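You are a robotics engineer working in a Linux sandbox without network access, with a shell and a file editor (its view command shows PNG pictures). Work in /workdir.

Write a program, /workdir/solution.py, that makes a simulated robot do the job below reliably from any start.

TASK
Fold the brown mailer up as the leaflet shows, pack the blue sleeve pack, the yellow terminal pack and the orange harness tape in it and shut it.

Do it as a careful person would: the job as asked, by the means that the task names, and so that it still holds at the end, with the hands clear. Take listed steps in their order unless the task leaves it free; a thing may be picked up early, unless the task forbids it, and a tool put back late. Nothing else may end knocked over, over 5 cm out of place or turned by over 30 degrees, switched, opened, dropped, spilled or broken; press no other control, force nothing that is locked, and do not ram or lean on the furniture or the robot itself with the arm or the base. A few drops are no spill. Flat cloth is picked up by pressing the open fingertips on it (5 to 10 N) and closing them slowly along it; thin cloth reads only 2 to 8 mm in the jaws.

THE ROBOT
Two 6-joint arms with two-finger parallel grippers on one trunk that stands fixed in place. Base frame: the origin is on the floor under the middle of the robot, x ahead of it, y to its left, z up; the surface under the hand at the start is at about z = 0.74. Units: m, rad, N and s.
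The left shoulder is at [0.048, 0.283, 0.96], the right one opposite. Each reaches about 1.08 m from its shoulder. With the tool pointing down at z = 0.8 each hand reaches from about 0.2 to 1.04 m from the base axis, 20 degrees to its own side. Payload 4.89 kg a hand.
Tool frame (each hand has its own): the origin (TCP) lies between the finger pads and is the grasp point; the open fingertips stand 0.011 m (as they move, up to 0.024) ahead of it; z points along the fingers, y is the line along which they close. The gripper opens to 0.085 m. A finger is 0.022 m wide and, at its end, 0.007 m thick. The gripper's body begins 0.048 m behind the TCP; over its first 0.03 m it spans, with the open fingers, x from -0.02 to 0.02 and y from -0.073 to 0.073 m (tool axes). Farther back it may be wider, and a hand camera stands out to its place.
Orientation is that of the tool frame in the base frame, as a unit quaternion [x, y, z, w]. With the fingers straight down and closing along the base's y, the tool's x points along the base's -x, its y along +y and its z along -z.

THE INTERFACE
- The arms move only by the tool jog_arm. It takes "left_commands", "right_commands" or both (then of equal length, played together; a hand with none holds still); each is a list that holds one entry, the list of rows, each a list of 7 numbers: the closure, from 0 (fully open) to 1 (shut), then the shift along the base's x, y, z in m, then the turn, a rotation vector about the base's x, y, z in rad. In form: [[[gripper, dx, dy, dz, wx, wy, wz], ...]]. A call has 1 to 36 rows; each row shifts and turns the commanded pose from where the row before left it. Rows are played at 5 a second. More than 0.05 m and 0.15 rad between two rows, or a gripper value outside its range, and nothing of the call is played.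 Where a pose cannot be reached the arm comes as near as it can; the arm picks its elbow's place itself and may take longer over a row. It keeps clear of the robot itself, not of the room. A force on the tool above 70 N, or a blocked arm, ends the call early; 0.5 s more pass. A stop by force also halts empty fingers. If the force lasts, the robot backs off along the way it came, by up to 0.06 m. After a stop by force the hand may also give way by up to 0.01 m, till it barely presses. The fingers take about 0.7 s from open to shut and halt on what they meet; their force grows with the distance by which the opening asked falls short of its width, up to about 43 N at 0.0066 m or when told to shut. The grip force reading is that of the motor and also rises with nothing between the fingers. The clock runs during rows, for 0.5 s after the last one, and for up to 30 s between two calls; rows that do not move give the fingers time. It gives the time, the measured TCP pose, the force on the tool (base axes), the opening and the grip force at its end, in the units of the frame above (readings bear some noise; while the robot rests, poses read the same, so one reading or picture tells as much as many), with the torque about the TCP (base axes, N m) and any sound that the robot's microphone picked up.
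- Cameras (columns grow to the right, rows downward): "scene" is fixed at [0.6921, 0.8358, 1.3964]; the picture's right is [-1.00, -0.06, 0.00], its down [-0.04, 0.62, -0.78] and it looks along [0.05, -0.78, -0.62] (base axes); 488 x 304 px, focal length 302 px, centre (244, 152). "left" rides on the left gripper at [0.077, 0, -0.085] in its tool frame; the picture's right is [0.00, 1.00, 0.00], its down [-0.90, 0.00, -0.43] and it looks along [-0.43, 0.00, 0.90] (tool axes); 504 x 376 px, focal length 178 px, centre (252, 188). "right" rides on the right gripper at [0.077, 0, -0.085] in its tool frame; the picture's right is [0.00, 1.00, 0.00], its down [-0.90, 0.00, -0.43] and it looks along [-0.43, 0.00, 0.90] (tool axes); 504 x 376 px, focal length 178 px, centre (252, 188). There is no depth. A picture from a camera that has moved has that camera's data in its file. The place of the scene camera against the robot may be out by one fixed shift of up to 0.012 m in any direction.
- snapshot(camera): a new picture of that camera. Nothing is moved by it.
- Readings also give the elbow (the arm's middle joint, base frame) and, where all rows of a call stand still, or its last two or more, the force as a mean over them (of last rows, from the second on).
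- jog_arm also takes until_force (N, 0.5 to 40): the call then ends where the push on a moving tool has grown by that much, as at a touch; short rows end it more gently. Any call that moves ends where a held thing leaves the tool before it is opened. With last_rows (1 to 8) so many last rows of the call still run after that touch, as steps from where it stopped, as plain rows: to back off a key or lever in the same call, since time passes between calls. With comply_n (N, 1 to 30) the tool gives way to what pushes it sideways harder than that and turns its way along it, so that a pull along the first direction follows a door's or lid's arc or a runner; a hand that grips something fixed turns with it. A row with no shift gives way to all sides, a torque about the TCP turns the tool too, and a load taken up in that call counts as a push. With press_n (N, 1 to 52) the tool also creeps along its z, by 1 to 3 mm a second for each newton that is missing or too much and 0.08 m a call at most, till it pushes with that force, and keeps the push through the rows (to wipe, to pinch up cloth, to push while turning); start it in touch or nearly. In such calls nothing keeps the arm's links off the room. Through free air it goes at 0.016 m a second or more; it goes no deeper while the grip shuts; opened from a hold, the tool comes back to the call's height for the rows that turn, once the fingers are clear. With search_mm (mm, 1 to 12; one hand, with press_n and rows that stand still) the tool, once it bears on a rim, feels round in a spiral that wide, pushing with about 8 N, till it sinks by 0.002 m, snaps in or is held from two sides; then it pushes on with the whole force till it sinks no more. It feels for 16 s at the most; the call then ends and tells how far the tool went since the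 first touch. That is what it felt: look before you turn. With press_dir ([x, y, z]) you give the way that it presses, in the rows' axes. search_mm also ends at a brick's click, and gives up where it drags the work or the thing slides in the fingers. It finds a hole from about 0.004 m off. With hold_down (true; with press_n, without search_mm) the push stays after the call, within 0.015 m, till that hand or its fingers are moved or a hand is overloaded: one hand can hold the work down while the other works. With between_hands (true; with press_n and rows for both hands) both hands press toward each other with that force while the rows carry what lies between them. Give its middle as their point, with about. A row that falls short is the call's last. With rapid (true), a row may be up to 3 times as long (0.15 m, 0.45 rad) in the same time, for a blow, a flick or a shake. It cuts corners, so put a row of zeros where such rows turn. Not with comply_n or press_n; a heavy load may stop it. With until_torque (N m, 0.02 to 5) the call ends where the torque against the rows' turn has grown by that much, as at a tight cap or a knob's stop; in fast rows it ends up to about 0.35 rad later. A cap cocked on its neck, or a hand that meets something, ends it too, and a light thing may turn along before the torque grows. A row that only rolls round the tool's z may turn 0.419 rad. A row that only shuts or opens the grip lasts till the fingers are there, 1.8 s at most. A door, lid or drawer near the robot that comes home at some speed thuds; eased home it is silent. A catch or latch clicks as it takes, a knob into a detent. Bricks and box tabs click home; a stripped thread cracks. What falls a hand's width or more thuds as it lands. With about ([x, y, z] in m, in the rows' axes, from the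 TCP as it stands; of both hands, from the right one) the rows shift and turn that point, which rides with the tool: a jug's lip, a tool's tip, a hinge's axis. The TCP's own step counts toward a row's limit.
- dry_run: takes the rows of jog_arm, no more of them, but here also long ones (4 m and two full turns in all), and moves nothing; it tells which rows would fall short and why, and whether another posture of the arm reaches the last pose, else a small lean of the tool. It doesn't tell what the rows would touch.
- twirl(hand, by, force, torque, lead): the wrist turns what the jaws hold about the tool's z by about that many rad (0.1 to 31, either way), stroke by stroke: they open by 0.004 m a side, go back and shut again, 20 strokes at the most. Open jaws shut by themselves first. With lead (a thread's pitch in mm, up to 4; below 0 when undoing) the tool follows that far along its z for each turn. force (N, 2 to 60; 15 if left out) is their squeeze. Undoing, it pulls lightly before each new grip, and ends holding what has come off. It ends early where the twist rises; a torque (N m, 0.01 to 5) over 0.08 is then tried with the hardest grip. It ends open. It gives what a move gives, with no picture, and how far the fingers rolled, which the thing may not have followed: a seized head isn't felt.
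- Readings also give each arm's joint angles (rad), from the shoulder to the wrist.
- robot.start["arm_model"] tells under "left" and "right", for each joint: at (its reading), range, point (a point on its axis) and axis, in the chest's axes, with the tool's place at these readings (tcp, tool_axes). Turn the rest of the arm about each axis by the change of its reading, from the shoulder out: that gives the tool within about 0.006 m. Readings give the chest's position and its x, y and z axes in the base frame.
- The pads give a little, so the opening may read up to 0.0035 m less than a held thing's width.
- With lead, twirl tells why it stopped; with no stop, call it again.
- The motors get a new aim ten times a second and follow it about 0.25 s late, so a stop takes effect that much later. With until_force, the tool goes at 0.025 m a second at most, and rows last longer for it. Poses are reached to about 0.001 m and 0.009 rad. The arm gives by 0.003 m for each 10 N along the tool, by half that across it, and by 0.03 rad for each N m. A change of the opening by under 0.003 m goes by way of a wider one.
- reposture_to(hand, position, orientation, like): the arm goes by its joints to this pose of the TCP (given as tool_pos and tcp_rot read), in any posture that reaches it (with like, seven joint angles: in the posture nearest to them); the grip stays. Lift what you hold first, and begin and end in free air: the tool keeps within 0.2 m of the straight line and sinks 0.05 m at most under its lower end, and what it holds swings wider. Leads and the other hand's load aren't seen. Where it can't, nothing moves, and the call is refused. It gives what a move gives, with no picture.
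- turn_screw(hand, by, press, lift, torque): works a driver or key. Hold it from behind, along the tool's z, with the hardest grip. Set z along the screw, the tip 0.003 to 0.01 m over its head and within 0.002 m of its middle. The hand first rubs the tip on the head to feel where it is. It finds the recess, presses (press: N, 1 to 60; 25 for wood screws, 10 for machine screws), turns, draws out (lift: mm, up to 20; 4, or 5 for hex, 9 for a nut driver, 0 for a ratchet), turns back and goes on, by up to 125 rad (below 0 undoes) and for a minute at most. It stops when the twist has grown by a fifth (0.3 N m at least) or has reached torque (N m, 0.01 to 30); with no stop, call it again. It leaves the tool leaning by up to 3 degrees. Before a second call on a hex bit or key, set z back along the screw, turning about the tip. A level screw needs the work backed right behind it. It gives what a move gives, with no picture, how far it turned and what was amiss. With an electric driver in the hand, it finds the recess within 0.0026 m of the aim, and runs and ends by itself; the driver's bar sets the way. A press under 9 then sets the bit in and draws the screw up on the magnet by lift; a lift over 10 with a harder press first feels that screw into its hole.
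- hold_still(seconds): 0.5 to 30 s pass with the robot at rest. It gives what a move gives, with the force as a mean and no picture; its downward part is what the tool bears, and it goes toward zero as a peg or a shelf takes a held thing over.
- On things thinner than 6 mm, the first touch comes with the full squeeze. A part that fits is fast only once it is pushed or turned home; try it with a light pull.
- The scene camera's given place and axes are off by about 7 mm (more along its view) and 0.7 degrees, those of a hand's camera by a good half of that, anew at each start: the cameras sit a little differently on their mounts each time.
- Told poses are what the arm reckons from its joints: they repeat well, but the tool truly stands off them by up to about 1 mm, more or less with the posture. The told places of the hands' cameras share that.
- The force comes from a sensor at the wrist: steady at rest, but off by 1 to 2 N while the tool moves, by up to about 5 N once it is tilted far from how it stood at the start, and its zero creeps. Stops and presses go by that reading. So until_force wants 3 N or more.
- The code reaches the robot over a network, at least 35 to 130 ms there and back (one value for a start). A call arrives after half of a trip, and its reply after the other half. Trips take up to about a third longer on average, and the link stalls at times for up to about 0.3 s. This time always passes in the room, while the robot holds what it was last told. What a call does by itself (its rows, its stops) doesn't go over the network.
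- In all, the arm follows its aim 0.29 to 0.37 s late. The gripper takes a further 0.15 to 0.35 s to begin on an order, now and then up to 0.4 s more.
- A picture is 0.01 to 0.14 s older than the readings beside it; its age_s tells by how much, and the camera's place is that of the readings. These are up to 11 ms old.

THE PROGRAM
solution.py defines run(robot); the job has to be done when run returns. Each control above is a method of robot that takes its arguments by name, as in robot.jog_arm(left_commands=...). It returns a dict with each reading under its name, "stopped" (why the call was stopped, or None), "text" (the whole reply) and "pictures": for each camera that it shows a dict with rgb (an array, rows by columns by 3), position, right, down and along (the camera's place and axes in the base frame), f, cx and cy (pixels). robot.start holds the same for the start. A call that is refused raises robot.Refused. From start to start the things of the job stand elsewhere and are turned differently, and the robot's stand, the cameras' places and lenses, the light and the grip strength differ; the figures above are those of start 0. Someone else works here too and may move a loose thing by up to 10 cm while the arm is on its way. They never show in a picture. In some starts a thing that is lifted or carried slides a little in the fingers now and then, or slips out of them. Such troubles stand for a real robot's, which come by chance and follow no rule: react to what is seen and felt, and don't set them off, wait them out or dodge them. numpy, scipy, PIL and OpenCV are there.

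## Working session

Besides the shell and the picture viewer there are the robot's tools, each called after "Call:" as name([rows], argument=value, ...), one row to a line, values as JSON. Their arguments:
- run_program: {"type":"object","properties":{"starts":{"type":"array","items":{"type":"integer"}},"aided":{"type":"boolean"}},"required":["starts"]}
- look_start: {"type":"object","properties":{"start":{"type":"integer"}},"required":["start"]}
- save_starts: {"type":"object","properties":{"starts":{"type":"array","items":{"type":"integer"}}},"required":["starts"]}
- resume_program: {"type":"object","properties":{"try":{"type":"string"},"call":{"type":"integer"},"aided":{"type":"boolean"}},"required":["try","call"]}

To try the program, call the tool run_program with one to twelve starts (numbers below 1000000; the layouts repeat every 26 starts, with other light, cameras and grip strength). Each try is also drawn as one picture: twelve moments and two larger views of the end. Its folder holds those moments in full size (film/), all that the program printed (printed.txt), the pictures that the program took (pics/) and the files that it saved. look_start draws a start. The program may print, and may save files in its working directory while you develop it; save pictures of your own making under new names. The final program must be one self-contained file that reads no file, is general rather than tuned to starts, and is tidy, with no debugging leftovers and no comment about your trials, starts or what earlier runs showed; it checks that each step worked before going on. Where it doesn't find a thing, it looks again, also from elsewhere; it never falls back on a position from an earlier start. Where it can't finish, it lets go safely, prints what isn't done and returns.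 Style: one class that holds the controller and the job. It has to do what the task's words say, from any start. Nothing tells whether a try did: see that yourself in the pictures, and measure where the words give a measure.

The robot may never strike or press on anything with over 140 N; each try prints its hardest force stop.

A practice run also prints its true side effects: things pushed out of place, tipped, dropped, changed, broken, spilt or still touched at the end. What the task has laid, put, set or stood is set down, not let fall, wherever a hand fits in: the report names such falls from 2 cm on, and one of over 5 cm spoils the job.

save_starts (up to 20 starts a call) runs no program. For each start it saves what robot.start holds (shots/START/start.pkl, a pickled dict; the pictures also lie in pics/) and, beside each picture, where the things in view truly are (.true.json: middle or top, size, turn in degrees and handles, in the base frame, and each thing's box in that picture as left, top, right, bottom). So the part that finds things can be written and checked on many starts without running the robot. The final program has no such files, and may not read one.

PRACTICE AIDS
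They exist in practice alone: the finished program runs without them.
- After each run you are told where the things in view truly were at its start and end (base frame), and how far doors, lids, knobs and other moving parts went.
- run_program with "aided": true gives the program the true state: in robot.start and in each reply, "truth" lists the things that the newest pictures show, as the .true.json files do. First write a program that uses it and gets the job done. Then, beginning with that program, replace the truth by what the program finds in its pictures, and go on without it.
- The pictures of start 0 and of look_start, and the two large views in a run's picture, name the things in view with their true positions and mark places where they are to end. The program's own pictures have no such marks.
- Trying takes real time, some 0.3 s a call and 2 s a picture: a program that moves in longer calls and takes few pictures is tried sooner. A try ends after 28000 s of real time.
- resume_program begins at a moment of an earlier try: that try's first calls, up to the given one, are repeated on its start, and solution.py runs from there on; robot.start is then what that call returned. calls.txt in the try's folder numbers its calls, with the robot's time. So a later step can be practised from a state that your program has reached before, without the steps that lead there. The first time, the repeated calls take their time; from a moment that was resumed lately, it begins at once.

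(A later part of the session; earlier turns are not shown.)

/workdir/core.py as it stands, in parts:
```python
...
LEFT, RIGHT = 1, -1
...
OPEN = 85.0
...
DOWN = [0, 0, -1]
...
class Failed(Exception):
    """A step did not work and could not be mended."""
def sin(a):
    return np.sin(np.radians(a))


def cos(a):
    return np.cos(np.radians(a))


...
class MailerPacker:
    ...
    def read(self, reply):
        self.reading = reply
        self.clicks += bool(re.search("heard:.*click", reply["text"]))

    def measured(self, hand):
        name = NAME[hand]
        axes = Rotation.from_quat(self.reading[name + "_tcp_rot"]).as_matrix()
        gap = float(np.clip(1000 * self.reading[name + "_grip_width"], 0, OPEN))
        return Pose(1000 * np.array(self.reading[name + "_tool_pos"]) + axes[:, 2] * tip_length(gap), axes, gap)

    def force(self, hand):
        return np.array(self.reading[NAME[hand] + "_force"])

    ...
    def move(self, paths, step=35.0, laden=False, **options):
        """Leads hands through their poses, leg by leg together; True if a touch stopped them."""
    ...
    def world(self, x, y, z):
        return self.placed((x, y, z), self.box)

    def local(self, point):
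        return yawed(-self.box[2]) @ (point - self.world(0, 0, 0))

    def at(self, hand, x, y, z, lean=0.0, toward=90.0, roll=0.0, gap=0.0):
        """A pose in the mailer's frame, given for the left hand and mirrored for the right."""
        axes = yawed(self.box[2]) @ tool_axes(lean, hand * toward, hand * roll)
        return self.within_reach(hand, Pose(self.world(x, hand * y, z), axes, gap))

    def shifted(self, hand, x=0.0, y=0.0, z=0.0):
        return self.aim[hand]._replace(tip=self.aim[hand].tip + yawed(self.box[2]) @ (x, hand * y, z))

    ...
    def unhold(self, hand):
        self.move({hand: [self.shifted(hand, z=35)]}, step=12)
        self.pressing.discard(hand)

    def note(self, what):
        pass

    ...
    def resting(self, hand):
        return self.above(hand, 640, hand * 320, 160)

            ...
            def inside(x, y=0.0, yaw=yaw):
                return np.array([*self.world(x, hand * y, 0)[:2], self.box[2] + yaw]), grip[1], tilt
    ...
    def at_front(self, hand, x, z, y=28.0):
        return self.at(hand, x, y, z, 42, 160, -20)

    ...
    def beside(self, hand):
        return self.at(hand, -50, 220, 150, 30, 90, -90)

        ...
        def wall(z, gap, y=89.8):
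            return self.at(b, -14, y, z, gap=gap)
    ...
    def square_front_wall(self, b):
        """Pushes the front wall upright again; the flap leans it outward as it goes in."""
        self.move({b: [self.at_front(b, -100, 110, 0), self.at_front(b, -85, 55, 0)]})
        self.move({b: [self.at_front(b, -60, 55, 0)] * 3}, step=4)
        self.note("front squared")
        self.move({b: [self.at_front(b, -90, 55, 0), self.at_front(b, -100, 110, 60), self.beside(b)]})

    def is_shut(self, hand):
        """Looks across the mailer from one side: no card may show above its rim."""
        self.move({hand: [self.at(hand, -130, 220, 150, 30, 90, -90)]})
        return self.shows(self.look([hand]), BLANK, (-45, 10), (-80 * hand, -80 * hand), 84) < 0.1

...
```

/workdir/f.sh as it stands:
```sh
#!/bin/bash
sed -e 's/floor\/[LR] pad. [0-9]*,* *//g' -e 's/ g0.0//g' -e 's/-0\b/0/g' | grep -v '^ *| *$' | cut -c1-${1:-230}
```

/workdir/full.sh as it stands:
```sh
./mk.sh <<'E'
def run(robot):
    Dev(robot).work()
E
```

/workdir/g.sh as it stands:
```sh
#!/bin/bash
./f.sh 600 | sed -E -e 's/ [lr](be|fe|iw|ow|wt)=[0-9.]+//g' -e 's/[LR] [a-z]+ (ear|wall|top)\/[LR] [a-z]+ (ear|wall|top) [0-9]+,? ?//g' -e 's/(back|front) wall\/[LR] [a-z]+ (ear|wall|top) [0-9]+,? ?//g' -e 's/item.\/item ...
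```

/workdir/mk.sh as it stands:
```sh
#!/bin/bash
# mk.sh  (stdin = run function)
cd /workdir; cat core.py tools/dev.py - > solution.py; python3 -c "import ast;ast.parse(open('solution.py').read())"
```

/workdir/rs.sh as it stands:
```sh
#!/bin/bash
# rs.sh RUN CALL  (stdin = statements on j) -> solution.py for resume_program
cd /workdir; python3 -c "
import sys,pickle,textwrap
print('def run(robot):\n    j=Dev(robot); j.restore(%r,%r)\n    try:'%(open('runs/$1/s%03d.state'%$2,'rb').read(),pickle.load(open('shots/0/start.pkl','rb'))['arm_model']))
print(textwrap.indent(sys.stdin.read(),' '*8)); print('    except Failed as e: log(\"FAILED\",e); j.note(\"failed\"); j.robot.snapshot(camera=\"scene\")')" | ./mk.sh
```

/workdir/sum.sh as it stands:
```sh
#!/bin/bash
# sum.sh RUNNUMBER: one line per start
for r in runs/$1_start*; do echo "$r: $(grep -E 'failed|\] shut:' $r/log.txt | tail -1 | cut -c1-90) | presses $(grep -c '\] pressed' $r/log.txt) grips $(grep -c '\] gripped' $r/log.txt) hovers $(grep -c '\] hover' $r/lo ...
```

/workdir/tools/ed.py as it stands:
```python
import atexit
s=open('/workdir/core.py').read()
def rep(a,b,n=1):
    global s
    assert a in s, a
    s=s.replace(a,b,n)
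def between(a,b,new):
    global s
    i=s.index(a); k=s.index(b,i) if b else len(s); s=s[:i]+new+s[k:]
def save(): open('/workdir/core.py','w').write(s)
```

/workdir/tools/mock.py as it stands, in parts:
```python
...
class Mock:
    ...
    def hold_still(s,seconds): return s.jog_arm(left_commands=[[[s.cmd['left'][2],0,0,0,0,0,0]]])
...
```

```bash
cd /workdir; ./sum.sh 034 | sed -E 's/: L\(.*\| presses/ presses/' | cut -c6-; for s in 58 67 57; do cat runs/034_start$s/log.txt | ./g.sh | sed -n '/caged 45/,/front squared/p' | sed -E 's/ [lr]lw=[0-9]+//g' | cut -c1-150; done; for s in 57 58 59 60 61 62 63 64 91 66 67 68; do echo -n "$s "; grep "lid 60" runs/034_start$s/log.txt | ./g.sh | sed -E 's/ R\([^)]*\)//; s/ [lr]lw=[0-9]+//g' | cut -c14-; done
```

```text
034_start57: [297] shut presses 2 grips 5 hovers 5 slides 1 surveys 1 off 0
034_start58: [314] failed the lid does not stay down presses 2 grips 5 hovers 5 slides 1 surveys 1 off 0
034_start59: [279] shut presses 2 grips 4 hovers 4 slides 1 surveys 1 off 0
034_start60: [304] failed the lid does not stay down presses 2 grips 4 hovers 5 slides 1 surveys 1 off 0
034_start61: [316] shut presses 2 grips 4 hovers 6 slides 3 surveys 1 off 0
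034_start62: [296] shut presses 2 grips 5 hovers 5 slides 1 surveys 1 off 0
034_start63: [303] failed the lid does not stay down presses 2 grips 4 hovers 4 slides 1 surveys 1 off 0
034_start64: [304] failed the lid does not stay down presses 2 grips 4 hovers 5 slides 1 surveys 1 off 1
034_start66: [323] failed the lid does not stay down presses 2 grips 6 hovers 7 slides 1 surveys 1 off 0
034_start67: [332] failed the lid does not stay down presses 2 grips 4 hovers 5 slides 3 surveys 1 off 0
034_start68: [326] shut presses 2 grips 5 hovers 5 slides 3 surveys 1 off 0
034_start91: [331] failed the lid does not stay down presses 2 grips 6 hovers 6 slides 1 surveys 1 off 0
[276] caged 45: L(-4,0,119 g45.3 F1,1,7) R(1,-92,73 F-1,0,24) fw=90 l=36 tf=116 | d 1.7,0.5,0.3 
[277] lid 60: L(-12,0,101 g50.1 F5,2,3) R(1,-92,73 F-2,0,24) fw=87 l=54 tf=116 | d 1.7,0.5,0.3 
[278] lid down: L(-54,-1,81 g85.0 F6,2,7) R(1,-92,73 F-1,-1,24) fw=84 l=82 tf=46 | d 1.3,0.5,0.4 
[279] lid pressed: L(-63,0,78 g85.0 F4,1,12) R(1,-92,73 F-1,0,24) fw=84 l=85 tf=29 | d 0.4,1.2,1.6 
[281] lid free: L(-67,0,108 g85.0 F1,1,0) R(1,-92,73 F-1,0,24) fw=85 l=65 tf=51 | d 0.4,1.2,1.6 
[283] front squared: L(-61,1,55 F-8,4,1) R(2,-92,73 F0,-2,25) fw=91 l=60 tf=100 | d 5.0,0.5,0.9 
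[294] caged 45: L(-6,0,120 g47.6 F-1,-2,9) R(1,-91,72 F-1,-4,24) fw=86 l=37 tf=108 | d 4.2,0.1,0.0 
[295] lid 60: L(-15,-1,106 g48.0 F-1,-1,14) R(1,-91,72 F-1,-4,24) fw=84 l=53 tf=103 | d 4.4,0.0,0.3 
[296] lid down: L(-56,0,80 g85.0 F5,0,6) R(1,-92,72 F-2,-4,26) fw=84 l=83 tf=46 | d 4.0,0.0,0.4 
[297] lid pressed: L(-65,0,78 g85.0 F5,-1,12) R(1,-91,72 F-2,-4,25) fw=84 l=85 tf=32 | d 2.8,0.1,0.7 
[299] lid free: L(-68,0,108 g85.0 F1,-1,1) R(1,-91,72 F-3,-4,26) fw=85 l=65 tf=50 | d 2.8,0.5,0.8 
[301] front squared: L(-61,0,55 F-2,-2,2) R(1,-92,72 F-2,-4,25) fw=87 l=47 tf=55 | d 2.8,0.5,0.8 
[280] caged 45: L(-5,0,119 g45.2 F0,1,6) R(1,-91,73 F-6,0,26) bw=91 fw=89 l=36 tf=114 | d 1.3,0.6,0.3 
[281] lid 60: L(-14,-1,102 g45.6 F-1,1,7) R(1,-91,73 F-6,0,26) bw=91 fw=90 l=56 tf=114 | d 1.3,0.6,0.3 
[283] lid down: L(-57,0,77 g85.0 F0,1,1) R(1,-91,73 F-6,0,26) fw=84 l=87 tf=92 | d 1.2,0.6,0.3 
[284] lid pressed: L(-66,0,70 g85.0 F3,1,12) R(1,-91,73 F-5,0,26) fw=84 l=92 tf=88 | d 1.2,0.6,0.3 
[286] lid free: L(-67,-1,99 g85.0 F0,0,0) R(1,-91,73 F-6,0,25) fw=84 l=92 tf=88 | d 1.2,0.6,0.3 
[288] front squared: L(-61,0,55 F-2,0,-1) R(1,-91,73 F-5,0,26) fw=88 l=92 tf=88 | d 1.2,0.6,0.3 
57  L(-14,-1,102 g45.6 F-1,1,7) bw=91 fw=90 l=56 tf=114 | d 1.3,0.6,0.3 
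58  L(-12,0,101 g50.1 F5,2,3) fw=87 l=54 tf=116 | d 1.7,0.5,0.3 
59  L(-15,0,102 g48.1 F-3,1,8) bw=91 fw=88 l=57 tf=108 | d 2.9,0.3,0.1 
60  L(-15,0,108 g48.4 F-2,0,17) fw=87 l=52 tf=102 | d 4.4,1.3,0.2 
61  L(-15,-1,103 g46.5 F-2,-1,9) fw=89 l=55 tf=113 | d 1.0,0.1,0.2 
62  L(-13,1,101 g48.7 F1,2,6) bw=91 fw=91 l=54 tf=115 | d 0.2,1.3,0.6 
63  L(-15,0,103 g47.3 F-3,0,9) fw=90 l=54 tf=115 | d 0.2,1.5,0.2 
64  L(-14,0,106 g49.7 F0,0,12) fw=88 l=52 tf=107 | d 1.5,1.1,0.3 
91  L(-14,0,106 g49.1 F0,0,15) fw=88 l=52 tf=104 | d 3.5,0.2,0.0 
66  L(-15,-1,107 g48.8 F0,0,15) fw=83 l=53 tf=102 | d 4.1,0.2,0.3 
67  L(-15,-1,106 g48.0 F-1,-1,14) fw=84 l=53 tf=103 | d 4.4,0.0,0.3 
68  L(-16,1,101 g48.1 F-3,2,7) fw=85 l=59 tf=108 | d 2.1,0.6,0.2 
```

```bash
cd /workdir && for s in 57 58 59 60 61 62 63 64 91 66 67 68; do echo -n "$s "; tac runs/034_start$s/log.txt | sed -n '1,/relocated/p' | tac | grep -E "relocated|side taken|flap done|wing pressed|side held|caged 5" | sed -E 's/.*\| d //' | tr '\n' ' '; echo; done; for s in 58 63 64 66; do cat runs/034_start$s/log.txt | ./g.sh | sed -n '/on flap/,/lid down/p' | sed -E 's/ R\([^)]*\)//; s/ [lr]lw=[0-9]+//g; s/\| d.*//' | cut -c7-120 | tr '\n' ';'; echo; done; grep '!!' runs/034_start64/log.txt
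```

```text
57 -0.6,0.0,-0.5  -0.3,0.0,-0.4  0.7,-0.5,0.3  1.0,-0.5,0.4  0.6,-0.7,0.1  0.7,0.2,0.1  1.3,0.6,0.3  1.3,0.6,0.3  
58 -0.3,0.7,-1.0  0.7,0.2,-0.3  1.7,-0.5,-0.3  1.9,-0.8,-0.2  2.0,-0.4,-0.1  1.0,0.4,0.6  1.6,0.6,0.3  1.6,0.6,0.3  
59 0.4,-0.1,-0.8  1.9,0.2,-0.3  2.8,-0.1,0.1  2.2,-0.4,-0.2  2.3,-0.3,-0.1  2.4,0.3,-0.3  2.6,0.3,-0.0  2.9,0.3,-0.1  
60 0.2,1.5,-1.0  2.2,-0.5,0.1  3.1,-1.0,0.6  2.6,-1.0,0.4  2.2,-0.6,0.3  4.1,1.2,-0.3  4.2,1.4,-0.3  4.2,1.4,-0.3  
61 -0.1,2.2,-0.4  0.6,-1.1,-0.1  0.7,-1.6,-0.3  0.0,-1.8,-0.4  0.3,-1.8,-0.2  0.5,-0.7,-0.3  0.9,-0.5,-0.3  1.1,-0.2,-0.1  
62 -1.5,0.7,-0.4  -1.0,-1.3,-0.2  0.1,-1.0,-0.0  -0.5,-1.3,-0.4  0.1,-0.9,-0.0  0.8,0.9,-0.3  0.5,0.8,-0.2  1.1,1.1,0.1  
63 -1.5,0.5,-0.6  -1.6,-1.0,-0.3  -0.8,-0.7,-0.2  -1.1,-0.8,-0.4  -0.6,-0.7,-0.2  -0.1,0.9,-0.1  -0.5,1.1,0.0  0.1,1.4,-0.1  
64 0.3,1.1,-0.5  0.4,-0.4,-0.3  1.3,-0.6,0.2  0.8,-0.8,-0.3  1.0,-0.6,0.0  0.6,0.5,0.3  1.3,1.0,-0.1  1.3,1.2,0.4  
91 0.7,0.1,-0.1  1.6,-0.1,-0.3  2.9,0.1,0.2  2.3,0.1,0.0  2.3,-0.2,0.0  3.0,0.3,-0.3  3.0,0.2,0.1  3.6,0.2,-0.1  
66 4.0,0.9,-0.1  4.0,-0.8,-0.1  5.0,-1.3,-0.1  4.0,-1.6,-0.6  4.1,-1.5,-0.4  3.5,-0.4,0.2  3.4,-0.2,0.1  4.1,-0.2,0.2  
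67 3.4,1.1,-0.1  3.4,-0.7,-0.1  4.4,-0.9,-0.1  4.0,-1.0,-0.3  4.1,-0.7,-0.2  3.9,-0.3,0.2  3.9,-0.1,-0.1  4.3,-0.1,0.0  
68 1.0,1.4,-0.4  1.0,-1.3,-0.4  1.8,-0.8,-0.3  0.9,-0.6,-0.4  1.7,-0.5,-0.5  1.7,0.6,-0.5  2.0,0.5,-0.6  2.1,0.5,-0.3  
on flap: L(62,0,202 g58.8 F1,1,0) bw=84 fw=90 l=4 tf=56 ;flap down: L(54,0,165 g58.8 F0,1,3) bw=84 fw=90 l=4 tf=105 ;behind: L(30,0,162 g47.1 F1,1,2) bw=88 fw=90 l=8 tf=100 ;caged 5: L(30,0,153 g47.7 F0,1,4) bw=88 fw=90 l=9 tf=112 ;caged 25: L(9,0,136 g45.6 F2,1,3) bw=91 l=17 tf=116 ;caged 45: L(-4,0,119 g45.3 F1,1,7) fw=90 l=36 tf=116 ;lid 60: L(-12,0,101 g50.1 F5,2,3) fw=87 l=54 tf=116 ;lid down: L(-54,-1,81 g85.0 F6,2,7) fw=84 l=82 tf=46 ;
on flap: L(61,0,202 g58.0 F0,1,0) bw=83 fw=90 l=4 tf=57 ;flap down: L(53,0,164 g58.3 F-1,1,3) bw=83 fw=90 l=5 tf=106 ;behind: L(30,1,162 g47.5 F0,1,2) bw=88 fw=90 l=8 tf=101 ;caged 5: L(30,0,153 g47.5 F-1,0,4) bw=88 fw=90 l=9 tf=112 ;caged 25: L(9,0,137 g47.3 F1,2,5) bw=91 l=15 tf=116 ;caged 45: L(-6,1,119 g46.8 F-1,2,6) fw=90 l=35 tf=116 ;lid 60: L(-15,0,103 g47.3 F-3,0,9) fw=90 l=54 tf=115 ;lid down: L(-54,1,80 g85.0 F5,3,6) fw=85 l=83 tf=47 ;
on flap: L(61,1,202 g58.4 F2,0,0) bw=84 fw=88 l=3 tf=56 ;flap down: L(52,1,165 g58.9 F0,0,3) bw=84 fw=88 l=4 tf=104 ;behind: L(29,0,163 g47.6 F0,0,1) bw=88 fw=88 l=8 tf=99 ;caged 5: L(29,0,153 g48.1 F-1,0,4) bw=88 fw=88 l=10 tf=111 ;caged 25: L(9,1,137 g48.8 F2,3,3) bw=91 l=16 tf=114 ;caged 45: L(-6,1,120 g47.1 F0,0,7) fw=88 l=35 tf=112 ;lid 60: L(-14,0,106 g49.7 F0,0,12) fw=88 l=52 tf=107 ;lid down: L(-55,0,81 g85.0 F6,0,7) fw=84 l=83 tf=46 ;
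on flap: L(60,0,203 g58.4 F1,0,0) bw=85 fw=85 l=4 tf=57 ;flap down: L(52,0,165 g58.7 F1,0,3) bw=85 fw=85 l=5 tf=104 ;behind: L(28,0,164 g47.5 F1,-1,2) bw=89 fw=85 l=8 tf=98 ;caged 5: L(28,0,153 g47.5 F0,-2,3) bw=89 fw=85 l=10 tf=111 ;caged 25: L(7,0,137 g47.5 F2,0,4) bw=91 l=21 tf=111 ;caged 45: L(-7,-1,119 g47.9 F1,0,5) fw=85 l=39 tf=108 ;lid 60: L(-15,-1,107 g48.8 F0,0,15) fw=83 l=53 tf=102 ;lid down: L(-56,0,81 g85.0 F6,-1,7) fw=83 l=83 tf=40 ;
   !! 277 right off [ -0.8   0.5 -12. ] 0.9 deg [ 0.1  0.6 -0.8] [ -3.  19.   0. 102. 121.  91.  -3.]
```

```bash
cd /workdir && python3 - <<'E'
exec(open('tools/ed.py').read())
between('    def shut_lid(self, b):','    def square_front_wall','''    def feel_front(self, b):
        """Touches the foot of the front wall, since the flap must pass just behind that wall."""
        above = self.at_front(b, -100, 110, 60)
        self.move({b: [above, self.at_front(b, -85, 20, 0), self.at_front(b, -72, 14, 0)]})
        if not self.move({b: [self.at_front(b, -48, 14, 0)]}, step=1.5, until_force=3.5):
            raise Failed("the front wall was not felt")
        self.note("front felt")
        self.box = np.array([*self.world(self.local(self.measured(b).tip)[0] + 61.5, 0, 0)[:2], self.box[2]])
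        self.move({b: [self.at_front(b, -85, 20, 0), above, self.beside(b)]})

    def shut_lid(self, b):
        """Leads the lid down with a finger behind it and one on the flap, till the flap is well inside."""
        def astride(rear, z, gap):
            return self.at(b, rear - gap / 2, 0, z, 10, 90, -90, gap)
        def cage(lid, gap=46.0):
            ridge = np.array([51.5 - 99.6 * sin(lid), 72.3 + 99.6 * cos(lid)])
            slope = np.interp(lid, (0, 40, 55, 70), (64, 22, 5, 5))
            depth = (gap - 1.5 / cos(lid) - 1.5 / cos(slope)) / (sin(lid) / cos(lid) + sin(slope) / cos(slope))
            return astride(ridge[0] + (depth * sin(lid) + 1.5) / cos(lid), ridge[1] - depth, gap)
        self.move({b: [self.at(b, 30, 220, 240, 30, 90, -90), astride(118, 240, 58), astride(118, 210, 58)]})
        self.move({b: [astride(90, 202, 58), astride(84, 185, 58), astride(82, 163, 58), astride(53, 162, 46)] + [cage(0)] * 6}, step=6)
        for angles in ((5, 10, 15, 20), (25, 30, 35, 40), (45, 50, 55), (60, 65, 70)):
            self.move({b: [cage(angle) for angle in angles]}, step=5)
            self.note("caged %d" % angles[-1])
            if self.force(b)[2] > 22:
                raise Failed("the lid does not go down")
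        self.move({b: [astride(0, 88, OPEN), astride(-5, 80, OPEN), astride(-15, 77, OPEN)]}, step=3)
        self.note("lid down")
        self.move({b: [astride(-25, 77, OPEN)] * 15}, press_n=12, press_dir=DOWN)
        self.note("lid pressed")
        if self.local(self.measured(b).tip)[2] > 75:
            raise Failed("the flap has not gone in")
        self.unhold(b)

''')
between('''        self.shut_lid(LEFT)
''','''    # ---------------------------------------------------------------- the job''','''        self.feel_front(LEFT)
        self.shut_lid(LEFT)
        self.square_front_wall(LEFT)
        self.unhold(RIGHT)
        self.move({RIGHT: [self.shifted(RIGHT, z=40), self.resting(RIGHT)]})
        if not self.is_shut(LEFT):
            raise Failed("the lid does not stay down")
        self.move({LEFT: [self.resting(LEFT)]})
        self.note("shut")

''')
save()
E
for s in 66 63; do grep "side held" runs/034_start$s/log.txt | cut -c1-20; done
N=$(grep "side held" runs/034_start66/log.txt | sed -E 's/^\[([0-9]+).*/\1/'); ./rs.sh 034_start66 $N <<'E'
j.fine=('l','fw')
j.feel_front(LEFT); j.shut_lid(LEFT); j.square_front_wall(LEFT)
j.unhold(RIGHT)
j.reading=j.robot.hold_still(seconds=25); j.move({LEFT:[j.aim[LEFT]]}); j.note('wait')
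E
```

```text
[278] side held: L(-
[258] side held: L(-
```

Call:
resume_program(try="034_start66", call=278, aided=true)

```text
start 66: the program ran to its end; ended at 743 s after 24 calls; force stops 0; side effects: none; picture: runs/035_start66/film.png
truly, at the start (base frame, m): brown mailer middle [0.723, 0.027, 0.741], turned -68.0 degrees; blue sleeve pack middle [0.99, 0.336, 0.748], turned -35.0 degrees; brown mailer inside top [0.726, 0.028, 0.743], turned -68.0 degrees; yellow terminal pack middle [0.902, -0.186, 0.748], turned 57.0 degrees; orange harness tape middle [0.696, -0.337, 0.748], turned 41.0 degrees; brown mailer left front ear middle [0.602, 0.1, 0.741], turned to -0.0 degrees (shut 90.0, open 0.0); brown mailer left inner wall middle [0.647, 0.218, 0.741], turned to -0.0 degrees (shut 90.0, open 0.0); brown mailer left wall top middle [0.661, 0.183, 0.741], turned to -0.0 degrees (shut 90.0, open 0.0); brown mailer left outer wall middle [0.675, 0.147, 0.741], turned to -0.0 degrees (shut 90.0, open 0.0); brown mailer right front ear middle [0.684, -0.11, 0.741], turned to -0.0 degrees (shut 90.0, open 0.0); brown mailer front wall middle [0.642, -0.005, 0.741], turned to -0.0 degrees (shut 90.0, open 0.0); brown mailer right inner wall middle [0.798, -0.165, 0.741], turned to -0.0 degrees (shut 90.0, open 0.0); brown mailer right wall top middle [0.784, -0.13, 0.741], turned to -0.0 degrees (shut 90.0, open 0.0); brown mailer left back ear middle [0.761, 0.163, 0.741], turned to 0.0 degrees (shut 90.0, open 0.0); brown mailer right outer wall middle [0.77, -0.093, 0.741], turned to -0.0 degrees (shut 90.0, open 0.0); brown mailer back wall middle [0.804, 0.058, 0.741], turned to -0.0 degrees (shut 90.0, open 0.0)
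truly, at the end (base frame, m): brown mailer middle [0.684, 0.0, 0.741], turned -90.0 degrees; blue sleeve pack middle [0.677, 0.001, 0.783], turned -91.0 degrees; brown mailer inside top [0.688, 0.0, 0.743], turned -90.0 degrees; yellow terminal pack middle [0.684, -0.001, 0.751], turned 1.0 degrees; orange harness tape middle [0.686, -0.002, 0.767], turned 32.0 degrees; brown mailer right wall top middle [0.683, -0.091, 0.813], turned to 89.3 degrees (shut 90.0, open 0.0); brown mailer right lid wing middle [0.686, -0.083, 0.784], turned to 89.6 degrees (shut 90.0, open 0.0); brown mailer right outer wall middle [0.683, -0.094, 0.777], turned to 89.6 degrees (shut 90.0, open 0.0); brown mailer right inner wall middle [0.683, -0.087, 0.778], turned to 90.1 degrees (shut 90.0, open 0.0); brown mailer right front ear middle [0.654, -0.09, 0.776], turned to 89.5 degrees (shut 90.0, open 0.0); brown mailer lid middle [0.684, 0.0, 0.81], turned to 91.4 degrees (shut 90.0, open 0.0); brown mailer tuck flap middle [0.635, 0.0, 0.776], turned to 88.2 degrees (shut 90.0, open 0.0); brown mailer front wall middle [0.632, 0.0, 0.777], turned to 88.9 degrees (shut 90.0, open 0.0); brown mailer back wall middle [0.735, -0.001, 0.777], turned to 91.1 degrees (shut 90.0, open 0.0); brown mailer left wall top middle [0.684, 0.09, 0.812], turned to 90.4 degrees (shut 90.0, open 0.0); brown mailer left front ear middle [0.655, 0.09, 0.776], turned to 89.4 degrees (shut 90.0, open 0.0)
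truly, parts that move: brown mailer left front ear turns from 90 (shut) to 0 (open) degrees: -0 at the start, -23.2 to 172 on the way, 89.4 at the end; brown mailer left inner wall turns from 90 (shut) to 0 (open) degrees: -0 at the start, -0 to 110 on the way, 87.8 at the end; brown mailer left wall top turns from 90 (shut) to 0 (open) degrees: -0 at the start, -0 to 95.1 on the way, 90.4 at the end; brown mailer left outer wall turns from 90 (shut) to 0 (open) degrees: -0 at the start, -0 to 90.4 on the way, 89.6 at the end; brown mailer right front ear turns from 90 (shut) to 0 (open) degrees: -0 at the start, -23.2 to 170.7 on the way, 89.5 at the end; brown mailer front wall turns from 90 (shut) to 0 (open) degrees: -0 at the start, -1 to 145.2 on the way, 88.9 at the end; brown mailer right inner wall turns from 90 (shut) to 0 (open) degrees: -0 at the start, -0 to 107.6 on the way, 90.1 at the end; brown mailer right wall top turns from 90 (shut) to 0 (open) degrees: -0 at the start, -0 to 98.2 on the way, 89.3 at the end
```

```bash
cd /workdir && cat runs/035_start66/log.txt | ./g.sh | sed -E 's/ R\([^)]*\)//' | cut -c1-140
./rs.sh 034_start63 258 <<'E'
j.fine=('l','fw')
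j.feel_front(LEFT); j.shut_lid(LEFT); j.square_front_wall(LEFT)
j.unhold(RIGHT)
j.reading=j.robot.hold_still(seconds=25); j.move({LEFT:[j.aim[LEFT]]}); j.note('wait')
E
```

```text
   >> 3 stopped in row 13 (left hand): touch
[3] front felt: L(-59,1,15 F0,1,-2) fw=85.3 rlw=90 | d 4.4,0.1,0.2 
[8] caged 20: L(9,0,136 g48.5 F2,0,4) bw=91 llw=87 l=16.9 rlw=90 tf=116 | d 1.7,0.4,0.2 
[9] caged 40: L(-4,-1,118 g47.5 F1,0,7) fw=85.3 llw=88 l=35.9 rlw=90 tf=116 | d 1.7,0.2,0.1 
[10] caged 55: L(-11,-1,107 g47.2 F-1,0,8) fw=85.3 llw=88 l=50.4 rlw=90 tf=114 | d 1.7,0.2,0.1 
   >> 11 stopped in row 3 (left hand): the held thing left the tool; the commanded pose is now the measured one
[12] caged 70: L(-20,-1,96 g47.5 F0,-3,6) fw=85.0 llw=89 l=65.9 rlw=90 tf=103 | d 1.7,0.2,0.1 
[14] lid down: L(-56,0,78 g85.0 F2,0,2) fw=84.3 l=87.1 rlw=90 tf=92 | d 1.7,0.1,0.2 
[15] lid pressed: L(-66,1,71 g85.0 F4,0,12) fw=84.3 l=91.6 rlw=90 tf=88 | d 1.7,0.1,0.2 
[19] front squared: L(-60,0,56 F-1,0,0) fw=88.9 llw=89 l=91.5 rlw=90 tf=88 | d 1.7,0.1,0.2 
[24] wait: L(-49,219,149 F1,0,-1) bw=91 fw=88.9 l=91.4 rlw=90 tf=88 | d 1.7,0.1,0.1 
```

```bash
cd /workdir && python3 - <<'E'
exec(open('tools/ed.py').read())
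rep("step=1.5, until_force=3.5","step=1.5, until_force=4.5")
save()
E
./full.sh; cp core.py core_v3.py; tail -2 solution.py
```

```text
def run(robot):
    Dev(robot).work()
```

Call:
run_program(starts=[52,80,81,69,70,71,72,73,74,75,76,77], aided=true)

```text
start 52: the program ran to its end; ended at 708 s after 295 calls; force stops 0; side effects: none; picture: runs/036_start52/film.png
truly, at the start (base frame, m): brown mailer middle [0.727, 0.023, 0.741], turned -64.0 degrees; blue sleeve pack middle [0.754, 0.434, 0.748], turned 41.0 degrees; brown mailer inside top [0.73, 0.025, 0.743], turned -64.0 degrees; yellow terminal pack middle [0.924, -0.122, 0.748], turned 168.0 degrees; orange harness tape middle [0.732, -0.352, 0.748], turned 7.0 degrees; brown mailer left inner wall middle [0.638, 0.209, 0.741], turned to -0.0 degrees (shut 90.0, open 0.0); brown mailer left wall top middle [0.654, 0.175, 0.741], turned to -0.0 degrees (shut 90.0, open 0.0); brown mailer right front ear middle [0.698, -0.115, 0.741], turned to -0.0 degrees (shut 90.0, open 0.0); brown mailer left back ear middle [0.755, 0.162, 0.741], turned to 0.0 degrees (shut 90.0, open 0.0); brown mailer left outer wall middle [0.671, 0.14, 0.741], turned to -0.0 degrees (shut 90.0, open 0.0); brown mailer left lid wing middle [0.835, 0.195, 0.741], turned to 0.0 degrees (shut 90.0, open 0.0); brown mailer right inner wall middle [0.816, -0.162, 0.741], turned to -0.0 degrees (shut 90.0, open 0.0); brown mailer right wall top middle [0.799, -0.128, 0.741], turned to -0.0 degrees (shut 90.0, open 0.0); brown mailer left front ear middle [0.601, 0.088, 0.741], turned to -0.0 degrees (shut 90.0, open 0.0); brown mailer right outer wall middle [0.782, -0.093, 0.741], turned to -0.0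 degrees (shut 90.0, open 0.0); brown mailer front wall middle [0.649, -0.014, 0.741], turned to 0.0 degrees (shut 90.0, open 0.0)
truly, at the end (base frame, m): brown mailer left wall top middle [0.664, 0.092, 0.812], turned to 91.0 degrees (shut 90.0, open 0.0); brown mailer right wall top middle [0.661, -0.088, 0.813], turned to 90.3 degrees (shut 90.0, open 0.0); brown mailer left outer wall middle [0.664, 0.096, 0.777], turned to 89.6 degrees (shut 90.0, open 0.0); brown mailer right outer wall middle [0.661, -0.091, 0.777], turned to 89.6 degrees (shut 90.0, open 0.0); brown mailer right inner wall middle [0.661, -0.084, 0.778], turned to 89.1 degrees (shut 90.0, open 0.0); brown mailer right lid wing middle [0.663, -0.08, 0.784], turned to 89.2 degrees (shut 90.0, open 0.0); brown mailer lid middle [0.663, 0.002, 0.81], turned to 91.4 degrees (shut 90.0, open 0.0); brown mailer front wall middle [0.61, 0.003, 0.777], turned to 88.7 degrees (shut 90.0, open 0.0); brown mailer back wall middle [0.713, 0.001, 0.777], turned to 91.1 degrees (shut 90.0, open 0.0)
truly, parts that move: brown mailer left inner wall turns from 90 (shut) to 0 (open) degrees: -0 at the start, -0.1 to 100.7 on the way, 88.4 at the end; brown mailer left wall top turns from 90 (shut) to 0 (open) degrees: -0 at the start, -0.1 to 95.8 on the way, 91 at the end; brown mailer right front ear turns from 90 (shut) to 0 (open) degrees: -0 at the start, -21.9 to 170.6 on the way, 89.5 at the end; brown mailer left back ear turns from 90 (shut) to 0 (open) degrees: 0 at the start, -20.5 to 162 on the way, 89.5 at the end; brown mailer left outer wall turns from 90 (shut) to 0 (open) degrees: -0 at the start, -0 to 90.4 on the way, 89.6 at the end; brown mailer left lid wing turns from 90 (shut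) to 0 (open) degrees: 0 at the start, 0 to 163.7 on the way, 89.2 at the end; brown mailer right inner wall turns from 90 (shut) to 0 (open) degrees: -0 at the start, -0 to 109.8 on the way, 89.1 at the end; brown mailer right wall top turns from 90 (shut) to 0 (open) degrees: -0 at the start, -0 to 98.3 on the way, 90.3 at the end
The mailer is folded, packed and shut.

start 80: the program ran to its end; ended at 704 s after 288 calls; force stops 0; side effects: none; picture: runs/036_start80/film.png
truly, at the start (base frame, m): brown mailer middle [0.731, -0.042, 0.741], turned -104.0 degrees; blue sleeve pack middle [0.862, 0.287, 0.748], turned -65.0 degrees; brown mailer inside top [0.735, -0.043, 0.743], turned -104.0 degrees; yellow terminal pack middle [0.623, -0.355, 0.748], turned -109.0 degrees; orange harness tape middle [0.676, -0.494, 0.748], turned 104.0 degrees; brown mailer left front ear middle [0.677, 0.089, 0.741], turned to -0.0 degrees (shut 90.0, open 0.0); brown mailer front wall middle [0.647, -0.02, 0.741], turned to 0.0 degrees (shut 90.0, open 0.0); brown mailer left outer wall middle [0.763, 0.083, 0.741], turned to -0.0 degrees (shut 90.0, open 0.0); brown mailer left wall top middle [0.773, 0.121, 0.741], turned to -0.0 degrees (shut 90.0, open 0.0); brown mailer left inner wall middle [0.782, 0.158, 0.741], turned to -0.0 degrees (shut 90.0, open 0.0); brown mailer right inner wall middle [0.68, -0.241, 0.741], turned to -0.0 degrees (shut 90.0, open 0.0); brown mailer right wall top middle [0.69, -0.204, 0.741], turned to -0.0 degrees (shut 90.0, open 0.0); brown mailer right front ear middle [0.621, -0.13, 0.741], turned to -0.0 degrees (shut 90.0, open 0.0); brown mailer right outer wall middle [0.699, -0.167, 0.741], turned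 to -0.0 degrees (shut 90.0, open 0.0); brown mailer left back ear middle [0.842, 0.046, 0.741], turned to 0.0 degrees (shut 90.0, open 0.0); brown mailer right back ear middle [0.786, -0.172, 0.741], turned to 0.0 degrees (shut 90.0, open 0.0)
truly, at the end (base frame, m): brown mailer middle [0.668, 0.0, 0.741], turned -90.0 degrees; brown mailer right wall top middle [0.667, -0.09, 0.812], turned to 92.0 degrees (shut 90.0, open 0.0); brown mailer left wall top middle [0.668, 0.09, 0.813], turned to 89.2 degrees (shut 90.0, open 0.0); brown mailer right outer wall middle [0.667, -0.093, 0.777], turned to 89.6 degrees (shut 90.0, open 0.0); brown mailer left outer wall middle [0.668, 0.094, 0.777], turned to 89.6 degrees (shut 90.0, open 0.0); brown mailer right inner wall middle [0.667, -0.086, 0.778], turned to 87.4 degrees (shut 90.0, open 0.0); brown mailer right lid wing middle [0.67, -0.082, 0.784], turned to 90.3 degrees (shut 90.0, open 0.0); brown mailer lid middle [0.668, 0.0, 0.81], turned to 91.5 degrees (shut 90.0, open 0.0); brown mailer front wall middle [0.616, 0.0, 0.777], turned to 88.9 degrees (shut 90.0, open 0.0)
truly, parts that move: brown mailer left front ear turns from 90 (shut) to 0 (open) degrees: -0 at the start, -20.2 to 169.9 on the way, 89.5 at the end; brown mailer front wall turns from 90 (shut) to 0 (open) degrees: 0 at the start, -1.1 to 144 on the way, 88.9 at the end; brown mailer left outer wall turns from 90 (shut) to 0 (open) degrees: -0 at the start, -0 to 90.4 on the way, 89.6 at the end; brown mailer left wall top turns from 90 (shut) to 0 (open) degrees: -0 at the start, -0 to 96.4 on the way, 89.2 at the end; brown mailer left inner wall turns from 90 (shut) to 0 (open) degrees: -0 at the start, -0 to 111.3 on the way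, 90.2 at the end; brown mailer right inner wall turns from 90 (shut) to 0 (open) degrees: -0 at the start, -0 to 109.6 on the way, 87.4 at the end; brown mailer right wall top turns from 90 (shut) to 0 (open) degrees: -0 at the start, -0 to 98.7 on the way, 92 at the end; brown mailer right front ear turns from 90 (shut) to 0 (open) degrees: -0 at the start, -20.2 to 172 on the way, 89.7 at the end
The mailer is folded, packed and shut.

start 81: the program ran to its end; ended at 720 s after 316 calls; force stops 0; side effects: none; picture: runs/036_start81/film.png
truly, at the start (base frame, m): brown mailer middle [0.723, 0.038, 0.741], turned -112.0 degrees; blue sleeve pack middle [0.675, 0.374, 0.748], turned -159.0 degrees; brown mailer inside top [0.727, 0.037, 0.743], turned -112.0 degrees; yellow terminal pack middle [0.652, -0.265, 0.748], turned -108.0 degrees; orange harness tape middle [0.833, -0.218, 0.748], turned -38.0 degrees; brown mailer right inner wall middle [0.645, -0.152, 0.741], turned to -0.0 degrees (shut 90.0, open 0.0); brown mailer left front ear middle [0.687, 0.175, 0.741], turned to -0.0 degrees (shut 90.0, open 0.0); brown mailer right wall top middle [0.66, -0.117, 0.741], turned to -0.0 degrees (shut 90.0, open 0.0); brown mailer front wall middle [0.643, 0.071, 0.741], turned to 0.0 degrees (shut 90.0, open 0.0); brown mailer right outer wall middle [0.675, -0.081, 0.741], turned to -0.0 degrees (shut 90.0, open 0.0); brown mailer left outer wall middle [0.772, 0.158, 0.741], turned to -0.0 degrees (shut 90.0, open 0.0); brown mailer left wall top middle [0.787, 0.194, 0.741], turned to -0.0 degrees (shut 90.0, open 0.0); brown mailer left inner wall middle [0.802, 0.229, 0.741], turned to -0.0 degrees (shut 90.0, open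 0.0); brown mailer right back ear middle [0.76, -0.098, 0.741], turned to 0.0 degrees (shut 90.0, open 0.0); brown mailer right front ear middle [0.602, -0.033, 0.741], turned to -0.0 degrees (shut 90.0, open 0.0); brown mailer left back ear middle [0.845, 0.11, 0.741], turned to 0.0 degrees (shut 90.0, open 0.0)
truly, at the end (base frame, m): brown mailer middle [0.662, 0.0, 0.741], turned -91.0 degrees; brown mailer left wall top middle [0.663, 0.091, 0.813], turned to 89.2 degrees (shut 90.0, open 0.0); brown mailer right wall top middle [0.66, -0.09, 0.813], turned to 88.2 degrees (shut 90.0, open 0.0); brown mailer left outer wall middle [0.663, 0.094, 0.777], turned to 89.6 degrees (shut 90.0, open 0.0); brown mailer right outer wall middle [0.66, -0.093, 0.777], turned to 89.6 degrees (shut 90.0, open 0.0); brown mailer left inner wall middle [0.663, 0.087, 0.778], turned to 90.3 degrees (shut 90.0, open 0.0); brown mailer right inner wall middle [0.66, -0.086, 0.778], turned to 91.2 degrees (shut 90.0, open 0.0); brown mailer right lid wing middle [0.663, -0.082, 0.784], turned to 89.2 degrees (shut 90.0, open 0.0); brown mailer lid middle [0.662, 0.0, 0.81], turned to 91.4 degrees (shut 90.0, open 0.0); brown mailer front wall middle [0.609, 0.001, 0.777], turned to 88.5 degrees (shut 90.0, open 0.0); brown mailer tuck flap middle [0.613, 0.001, 0.776], turned to 88.2 degrees (shut 90.0, open 0.0); brown mailer back wall middle [0.712, 0.0, 0.777], turned to 91.1 degrees (shut 90.0, open 0.0)
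truly, parts that move: brown mailer right inner wall turns from 90 (shut) to 0 (open) degrees: -0 at the start, -0 to 109.5 on the way, 91.2 at the end; brown mailer left front ear turns from 90 (shut) to 0 (open) degrees: -0 at the start, -21 to 172 on the way, 89.4 at the end; brown mailer right wall top turns from 90 (shut) to 0 (open) degrees: -0 at the start, -0 to 98.9 on the way, 88.2 at the end; brown mailer front wall turns from 90 (shut) to 0 (open) degrees: 0 at the start, -1.1 to 144.2 on the way, 88.5 at the end; brown mailer right outer wall turns from 90 (shut) to 0 (open) degrees: -0 at the start, -0.1 to 90.4 on the way, 89.6 at the end; brown mailer left outer wall turns from 90 (shut) to 0 (open) degrees: -0 at the start, -0 to 90.4 on the way, 89.6 at the end; brown mailer left wall top turns from 90 (shut) to 0 (open) degrees: -0 at the start, -0 to 96 on the way, 89.2 at the end; brown mailer left inner wall turns from 90 (shut) to 0 (open) degrees: -0 at the start, -0 to 109.9 on the way, 90.3 at the end
The mailer is folded, packed and shut.

start 69: the program ran to its end; ended at 696 s after 308 calls; force stops 0; side effects: none; picture: runs/036_start69/film.png
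truly, at the start (base frame, m): brown mailer middle [0.696, -0.02, 0.741], turned -89.0 degrees; blue sleeve pack middle [0.676, 0.415, 0.748], turned 129.0 degrees; brown mailer inside top [0.7, -0.02, 0.743], turned -89.0 degrees; yellow terminal pack middle [0.832, -0.243, 0.748], turned 36.0 degrees; orange harness tape middle [0.677, -0.35, 0.748], turned 63.0 degrees; brown mailer left inner wall middle [0.692, 0.185, 0.741], turned to -0.0 degrees (shut 90.0, open 0.0); brown mailer right inner wall middle [0.7, -0.226, 0.741], turned to -0.0 degrees (shut 90.0, open 0.0); brown mailer left wall top middle [0.692, 0.148, 0.741], turned to -0.0 degrees (shut 90.0, open 0.0); brown mailer right wall top middle [0.699, -0.188, 0.741], turned to -0.0 degrees (shut 90.0, open 0.0); brown mailer left outer wall middle [0.693, 0.109, 0.741], turned to -0.0 degrees (shut 90.0, open 0.0); brown mailer right outer wall middle [0.699, -0.149, 0.741], turned to -0.0 degrees (shut 90.0, open 0.0); brown mailer left back ear middle [0.779, 0.094, 0.741], turned to 0.0 degrees (shut 90.0, open 0.0); brown mailer left front ear middle [0.608, 0.091, 0.741], turned to -0.0 degrees (shut 90.0, open 0.0); brown mailer right back ear middle [0.784, -0.131, 0.741], turned to 0.0 degrees (shut 90.0, open 0.0); brown mailer right front ear middle [0.613, -0.135, 0.741], turned to -0.0 degrees (shut 90.0, open 0.0); brown mailer left lid wing middle [0.865, 0.091, 0.741], turned to 0.0 degrees (shut 90.0, open 0.0)
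truly, at the end (base frame, m): brown mailer left wall top middle [0.664, 0.091, 0.812], turned to 92.0 degrees (shut 90.0, open 0.0); brown mailer right wall top middle [0.665, -0.089, 0.812], turned to 91.1 degrees (shut 90.0, open 0.0); brown mailer left outer wall middle [0.664, 0.094, 0.777], turned to 89.6 degrees (shut 90.0, open 0.0); brown mailer right outer wall middle [0.665, -0.093, 0.777], turned to 89.6 degrees (shut 90.0, open 0.0); brown mailer right lid wing middle [0.667, -0.082, 0.784], turned to 89.2 degrees (shut 90.0, open 0.0); brown mailer lid middle [0.665, 0.001, 0.81], turned to 91.5 degrees (shut 90.0, open 0.0); brown mailer front wall middle [0.613, 0.001, 0.777], turned to 89.3 degrees (shut 90.0, open 0.0); brown mailer back wall middle [0.715, 0.001, 0.777], turned to 91.1 degrees (shut 90.0, open 0.0)
truly, parts that move: brown mailer left inner wall turns from 90 (shut) to 0 (open) degrees: -0 at the start, -0 to 108.7 on the way, 87.4 at the end; brown mailer right inner wall turns from 90 (shut) to 0 (open) degrees: -0 at the start, -0 to 100.9 on the way, 88.4 at the end; brown mailer left wall top turns from 90 (shut) to 0 (open) degrees: -0 at the start, -0 to 98.1 on the way, 92 at the end; brown mailer right wall top turns from 90 (shut) to 0 (open) degrees: -0 at the start, -0 to 97.7 on the way, 91.1 at the end; brown mailer left outer wall turns from 90 (shut) to 0 (open) degrees: -0 at the start, -0 to 90.4 on the way, 89.6 at the end; brown mailer right outer wall turns from 90 (shut) to 0 (open) degrees: -0 at the start, -0.2 to 90.4 on the way, 89.6 at the end; brown mailer left back ear turns from 90 (shut) to 0 (open) degrees: 0 at the start, -22.6 to 163.8 on the way, 89.5 at the end; brown mailer left front ear turns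 from 90 (shut) to 0 (open) degrees: -0 at the start, -19.4 to 172 on the way, 89.5 at the end
The mailer is folded, packed and shut.

start 70: the program ran to its end; ended at 725 s after 301 calls; force stops 0; side effects: none; picture: runs/036_start70/film.png
truly, at the start (base frame, m): brown mailer middle [0.73, -0.014, 0.741], turned -90.0 degrees; blue sleeve pack middle [0.973, 0.308, 0.748], turned 7.0 degrees; brown mailer inside top [0.734, -0.014, 0.743], turned -90.0 degrees; yellow terminal pack middle [0.853, -0.217, 0.748], turned 128.0 degrees; orange harness tape middle [0.625, -0.249, 0.748], turned -116.0 degrees; brown mailer right front ear middle [0.643, -0.126, 0.741], turned to -0.0 degrees (shut 90.0, open 0.0); brown mailer right inner wall middle [0.728, -0.219, 0.741], turned to -0.0 degrees (shut 90.0, open 0.0); brown mailer right wall top middle [0.729, -0.181, 0.741], turned to -0.0 degrees (shut 90.0, open 0.0); brown mailer right outer wall middle [0.729, -0.143, 0.741], turned to -0.0 degrees (shut 90.0, open 0.0); brown mailer left inner wall middle [0.731, 0.192, 0.741], turned to -0.0 degrees (shut 90.0, open 0.0); brown mailer left wall top middle [0.731, 0.154, 0.741], turned to -0.0 degrees (shut 90.0, open 0.0); brown mailer front wall middle [0.643, -0.013, 0.741], turned to 0.0 degrees (shut 90.0, open 0.0); brown mailer left front ear middle [0.645, 0.1, 0.741], turned to -0.0 degrees (shut 90.0, open 0.0); brown mailer left outer wall middle [0.731, 0.115, 0.741], turned to -0.0 degrees (shut 90.0, open 0.0); brown mailer right back ear middle [0.814, -0.127, 0.741], turned to 0.0 degrees (shut 90.0, open 0.0); brown mailer left back ear middle [0.816, 0.099, 0.741], turned to 0.0 degrees (shut 90.0, open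 0.0)
truly, at the end (base frame, m): brown mailer middle [0.666, 0.0, 0.741], turned -89.0 degrees; brown mailer left wall top middle [0.664, 0.09, 0.813], turned to 88.4 degrees (shut 90.0, open 0.0); brown mailer right wall top middle [0.669, -0.09, 0.812], turned to 93.1 degrees (shut 90.0, open 0.0); brown mailer left outer wall middle [0.664, 0.093, 0.777], turned to 89.6 degrees (shut 90.0, open 0.0); brown mailer right outer wall middle [0.669, -0.094, 0.777], turned to 89.6 degrees (shut 90.0, open 0.0); brown mailer right front ear middle [0.639, -0.091, 0.776], turned to 89.4 degrees (shut 90.0, open 0.0); brown mailer right lid wing middle [0.671, -0.082, 0.784], turned to 89.2 degrees (shut 90.0, open 0.0); brown mailer lid middle [0.667, 0.0, 0.81], turned to 91.4 degrees (shut 90.0, open 0.0); brown mailer front wall middle [0.614, -0.001, 0.777], turned to 88.2 degrees (shut 90.0, open 0.0)
truly, parts that move: brown mailer right front ear turns from 90 (shut) to 0 (open) degrees: -0 at the start, -16.4 to 172 on the way, 89.4 at the end; brown mailer right inner wall turns from 90 (shut) to 0 (open) degrees: -0 at the start, -0 to 110 on the way, 86.3 at the end; brown mailer right wall top turns from 90 (shut) to 0 (open) degrees: -0 at the start, -0 to 98.6 on the way, 93.1 at the end; brown mailer right outer wall turns from 90 (shut) to 0 (open) degrees: -0 at the start, -0.1 to 90.4 on the way, 89.6 at the end; brown mailer left inner wall turns from 90 (shut) to 0 (open) degrees: -0 at the start, -0.1 to 110.1 on the way, 91 at the end; brown mailer left wall top turns from 90 (shut) to 0 (open) degrees: -0 at the start, -0 to 98.2 on the way, 88.4 at the end; brown mailer front wall turns from 90 (shut) to 0 (open) degrees: 0 at the start, -1.2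 to 142.6 on the way, 88.2 at the end; brown mailer left front ear turns from 90 (shut) to 0 (open) degrees: -0 at the start, -16.4 to 171.4 on the way, 89.4 at the end
The mailer is folded, packed and shut.

start 71: the program ran to its end; ended at 713 s after 296 calls; force stops 0; side effects: none; picture: runs/036_start71/film.png
truly, at the start (base frame, m): brown mailer middle [0.729, 0.057, 0.741], turned -113.0 degrees; blue sleeve pack middle [0.907, 0.381, 0.748], turned -17.0 degrees; brown mailer inside top [0.732, 0.056, 0.743], turned -113.0 degrees; yellow terminal pack middle [0.767, -0.278, 0.748], turned 27.0 degrees; orange harness tape middle [0.637, -0.253, 0.748], turned -8.0 degrees; brown mailer right inner wall middle [0.649, -0.132, 0.741], turned to -0.0 degrees (shut 90.0, open 0.0); brown mailer right wall top middle [0.664, -0.097, 0.741], turned to -0.0 degrees (shut 90.0, open 0.0); brown mailer right outer wall middle [0.679, -0.062, 0.741], turned to -0.0 degrees (shut 90.0, open 0.0); brown mailer right back ear middle [0.764, -0.08, 0.741], turned to 0.0 degrees (shut 90.0, open 0.0); brown mailer left front ear middle [0.693, 0.194, 0.741], turned to -0.0 degrees (shut 90.0, open 0.0); brown mailer right front ear middle [0.606, -0.014, 0.741], turned to -0.0 degrees (shut 90.0, open 0.0); brown mailer front wall middle [0.649, 0.091, 0.741], turned to 0.0 degrees (shut 90.0, open 0.0); brown mailer right lid wing middle [0.845, -0.109, 0.741], turned to 0.0 degrees (shut 90.0, open 0.0); brown mailer left outer wall middle [0.778, 0.176, 0.741], turned to -0.0 degrees (shut 90.0, open 0.0); brown mailer left wall top middle [0.793, 0.212, 0.741], turned to -0.0 degrees (shut 90.0, open 0.0)
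truly, at the end (base frame, m): brown mailer left wall top middle [0.667, 0.091, 0.813], turned to 87.7 degrees (shut 90.0, open 0.0); brown mailer right wall top middle [0.663, -0.09, 0.812], turned to 93.4 degrees (shut 90.0, open 0.0); brown mailer left outer wall middle [0.667, 0.094, 0.777], turned to 89.6 degrees (shut 90.0, open 0.0); brown mailer right outer wall middle [0.663, -0.093, 0.777], turned to 89.6 degrees (shut 90.0, open 0.0); brown mailer left inner wall middle [0.666, 0.087, 0.778], turned to 91.8 degrees (shut 90.0, open 0.0); brown mailer right inner wall middle [0.663, -0.086, 0.777], turned to 86.0 degrees (shut 90.0, open 0.0); brown mailer right lid wing middle [0.665, -0.082, 0.784], turned to 89.2 degrees (shut 90.0, open 0.0); brown mailer lid middle [0.665, 0.001, 0.81], turned to 91.4 degrees (shut 90.0, open 0.0); brown mailer front wall middle [0.612, 0.002, 0.777], turned to 88.6 degrees (shut 90.0, open 0.0); brown mailer back wall middle [0.715, -0.001, 0.777], turned to 91.1 degrees (shut 90.0, open 0.0)
truly, parts that move: brown mailer right inner wall turns from 90 (shut) to 0 (open) degrees: -0 at the start, -0 to 110.2 on the way, 86 at the end; brown mailer right wall top turns from 90 (shut) to 0 (open) degrees: -0 at the start, -0 to 98.6 on the way, 93.4 at the end; brown mailer right outer wall turns from 90 (shut) to 0 (open) degrees: -0 at the start, -0.1 to 90.4 on the way, 89.6 at the end; brown mailer right back ear turns from 90 (shut) to 0 (open) degrees: 0 at the start, -21.9 to 164.4 on the way, 89.5 at the end; brown mailer left front ear turns from 90 (shut) to 0 (open) degrees: -0 at the start, -21.6 to 172 on the way, 89.4 at the end; brown mailer right front ear turns from 90 (shut) to 0 (open) degrees: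 -0 at the start, -21.6 to 172 on the way, 89.5 at the end; brown mailer front wall turns from 90 (shut) to 0 (open) degrees: 0 at the start, -1 to 144.5 on the way, 88.6 at the end; brown mailer right lid wing turns from 90 (shut) to 0 (open) degrees: 0 at the start, -0.8 to 162.5 on the way, 89.2 at the end
The mailer is folded, packed and shut.

start 72: the program ran to its end; ended at 740 s after 308 calls; force stops 0; side effects: none; picture: runs/036_start72/film.png
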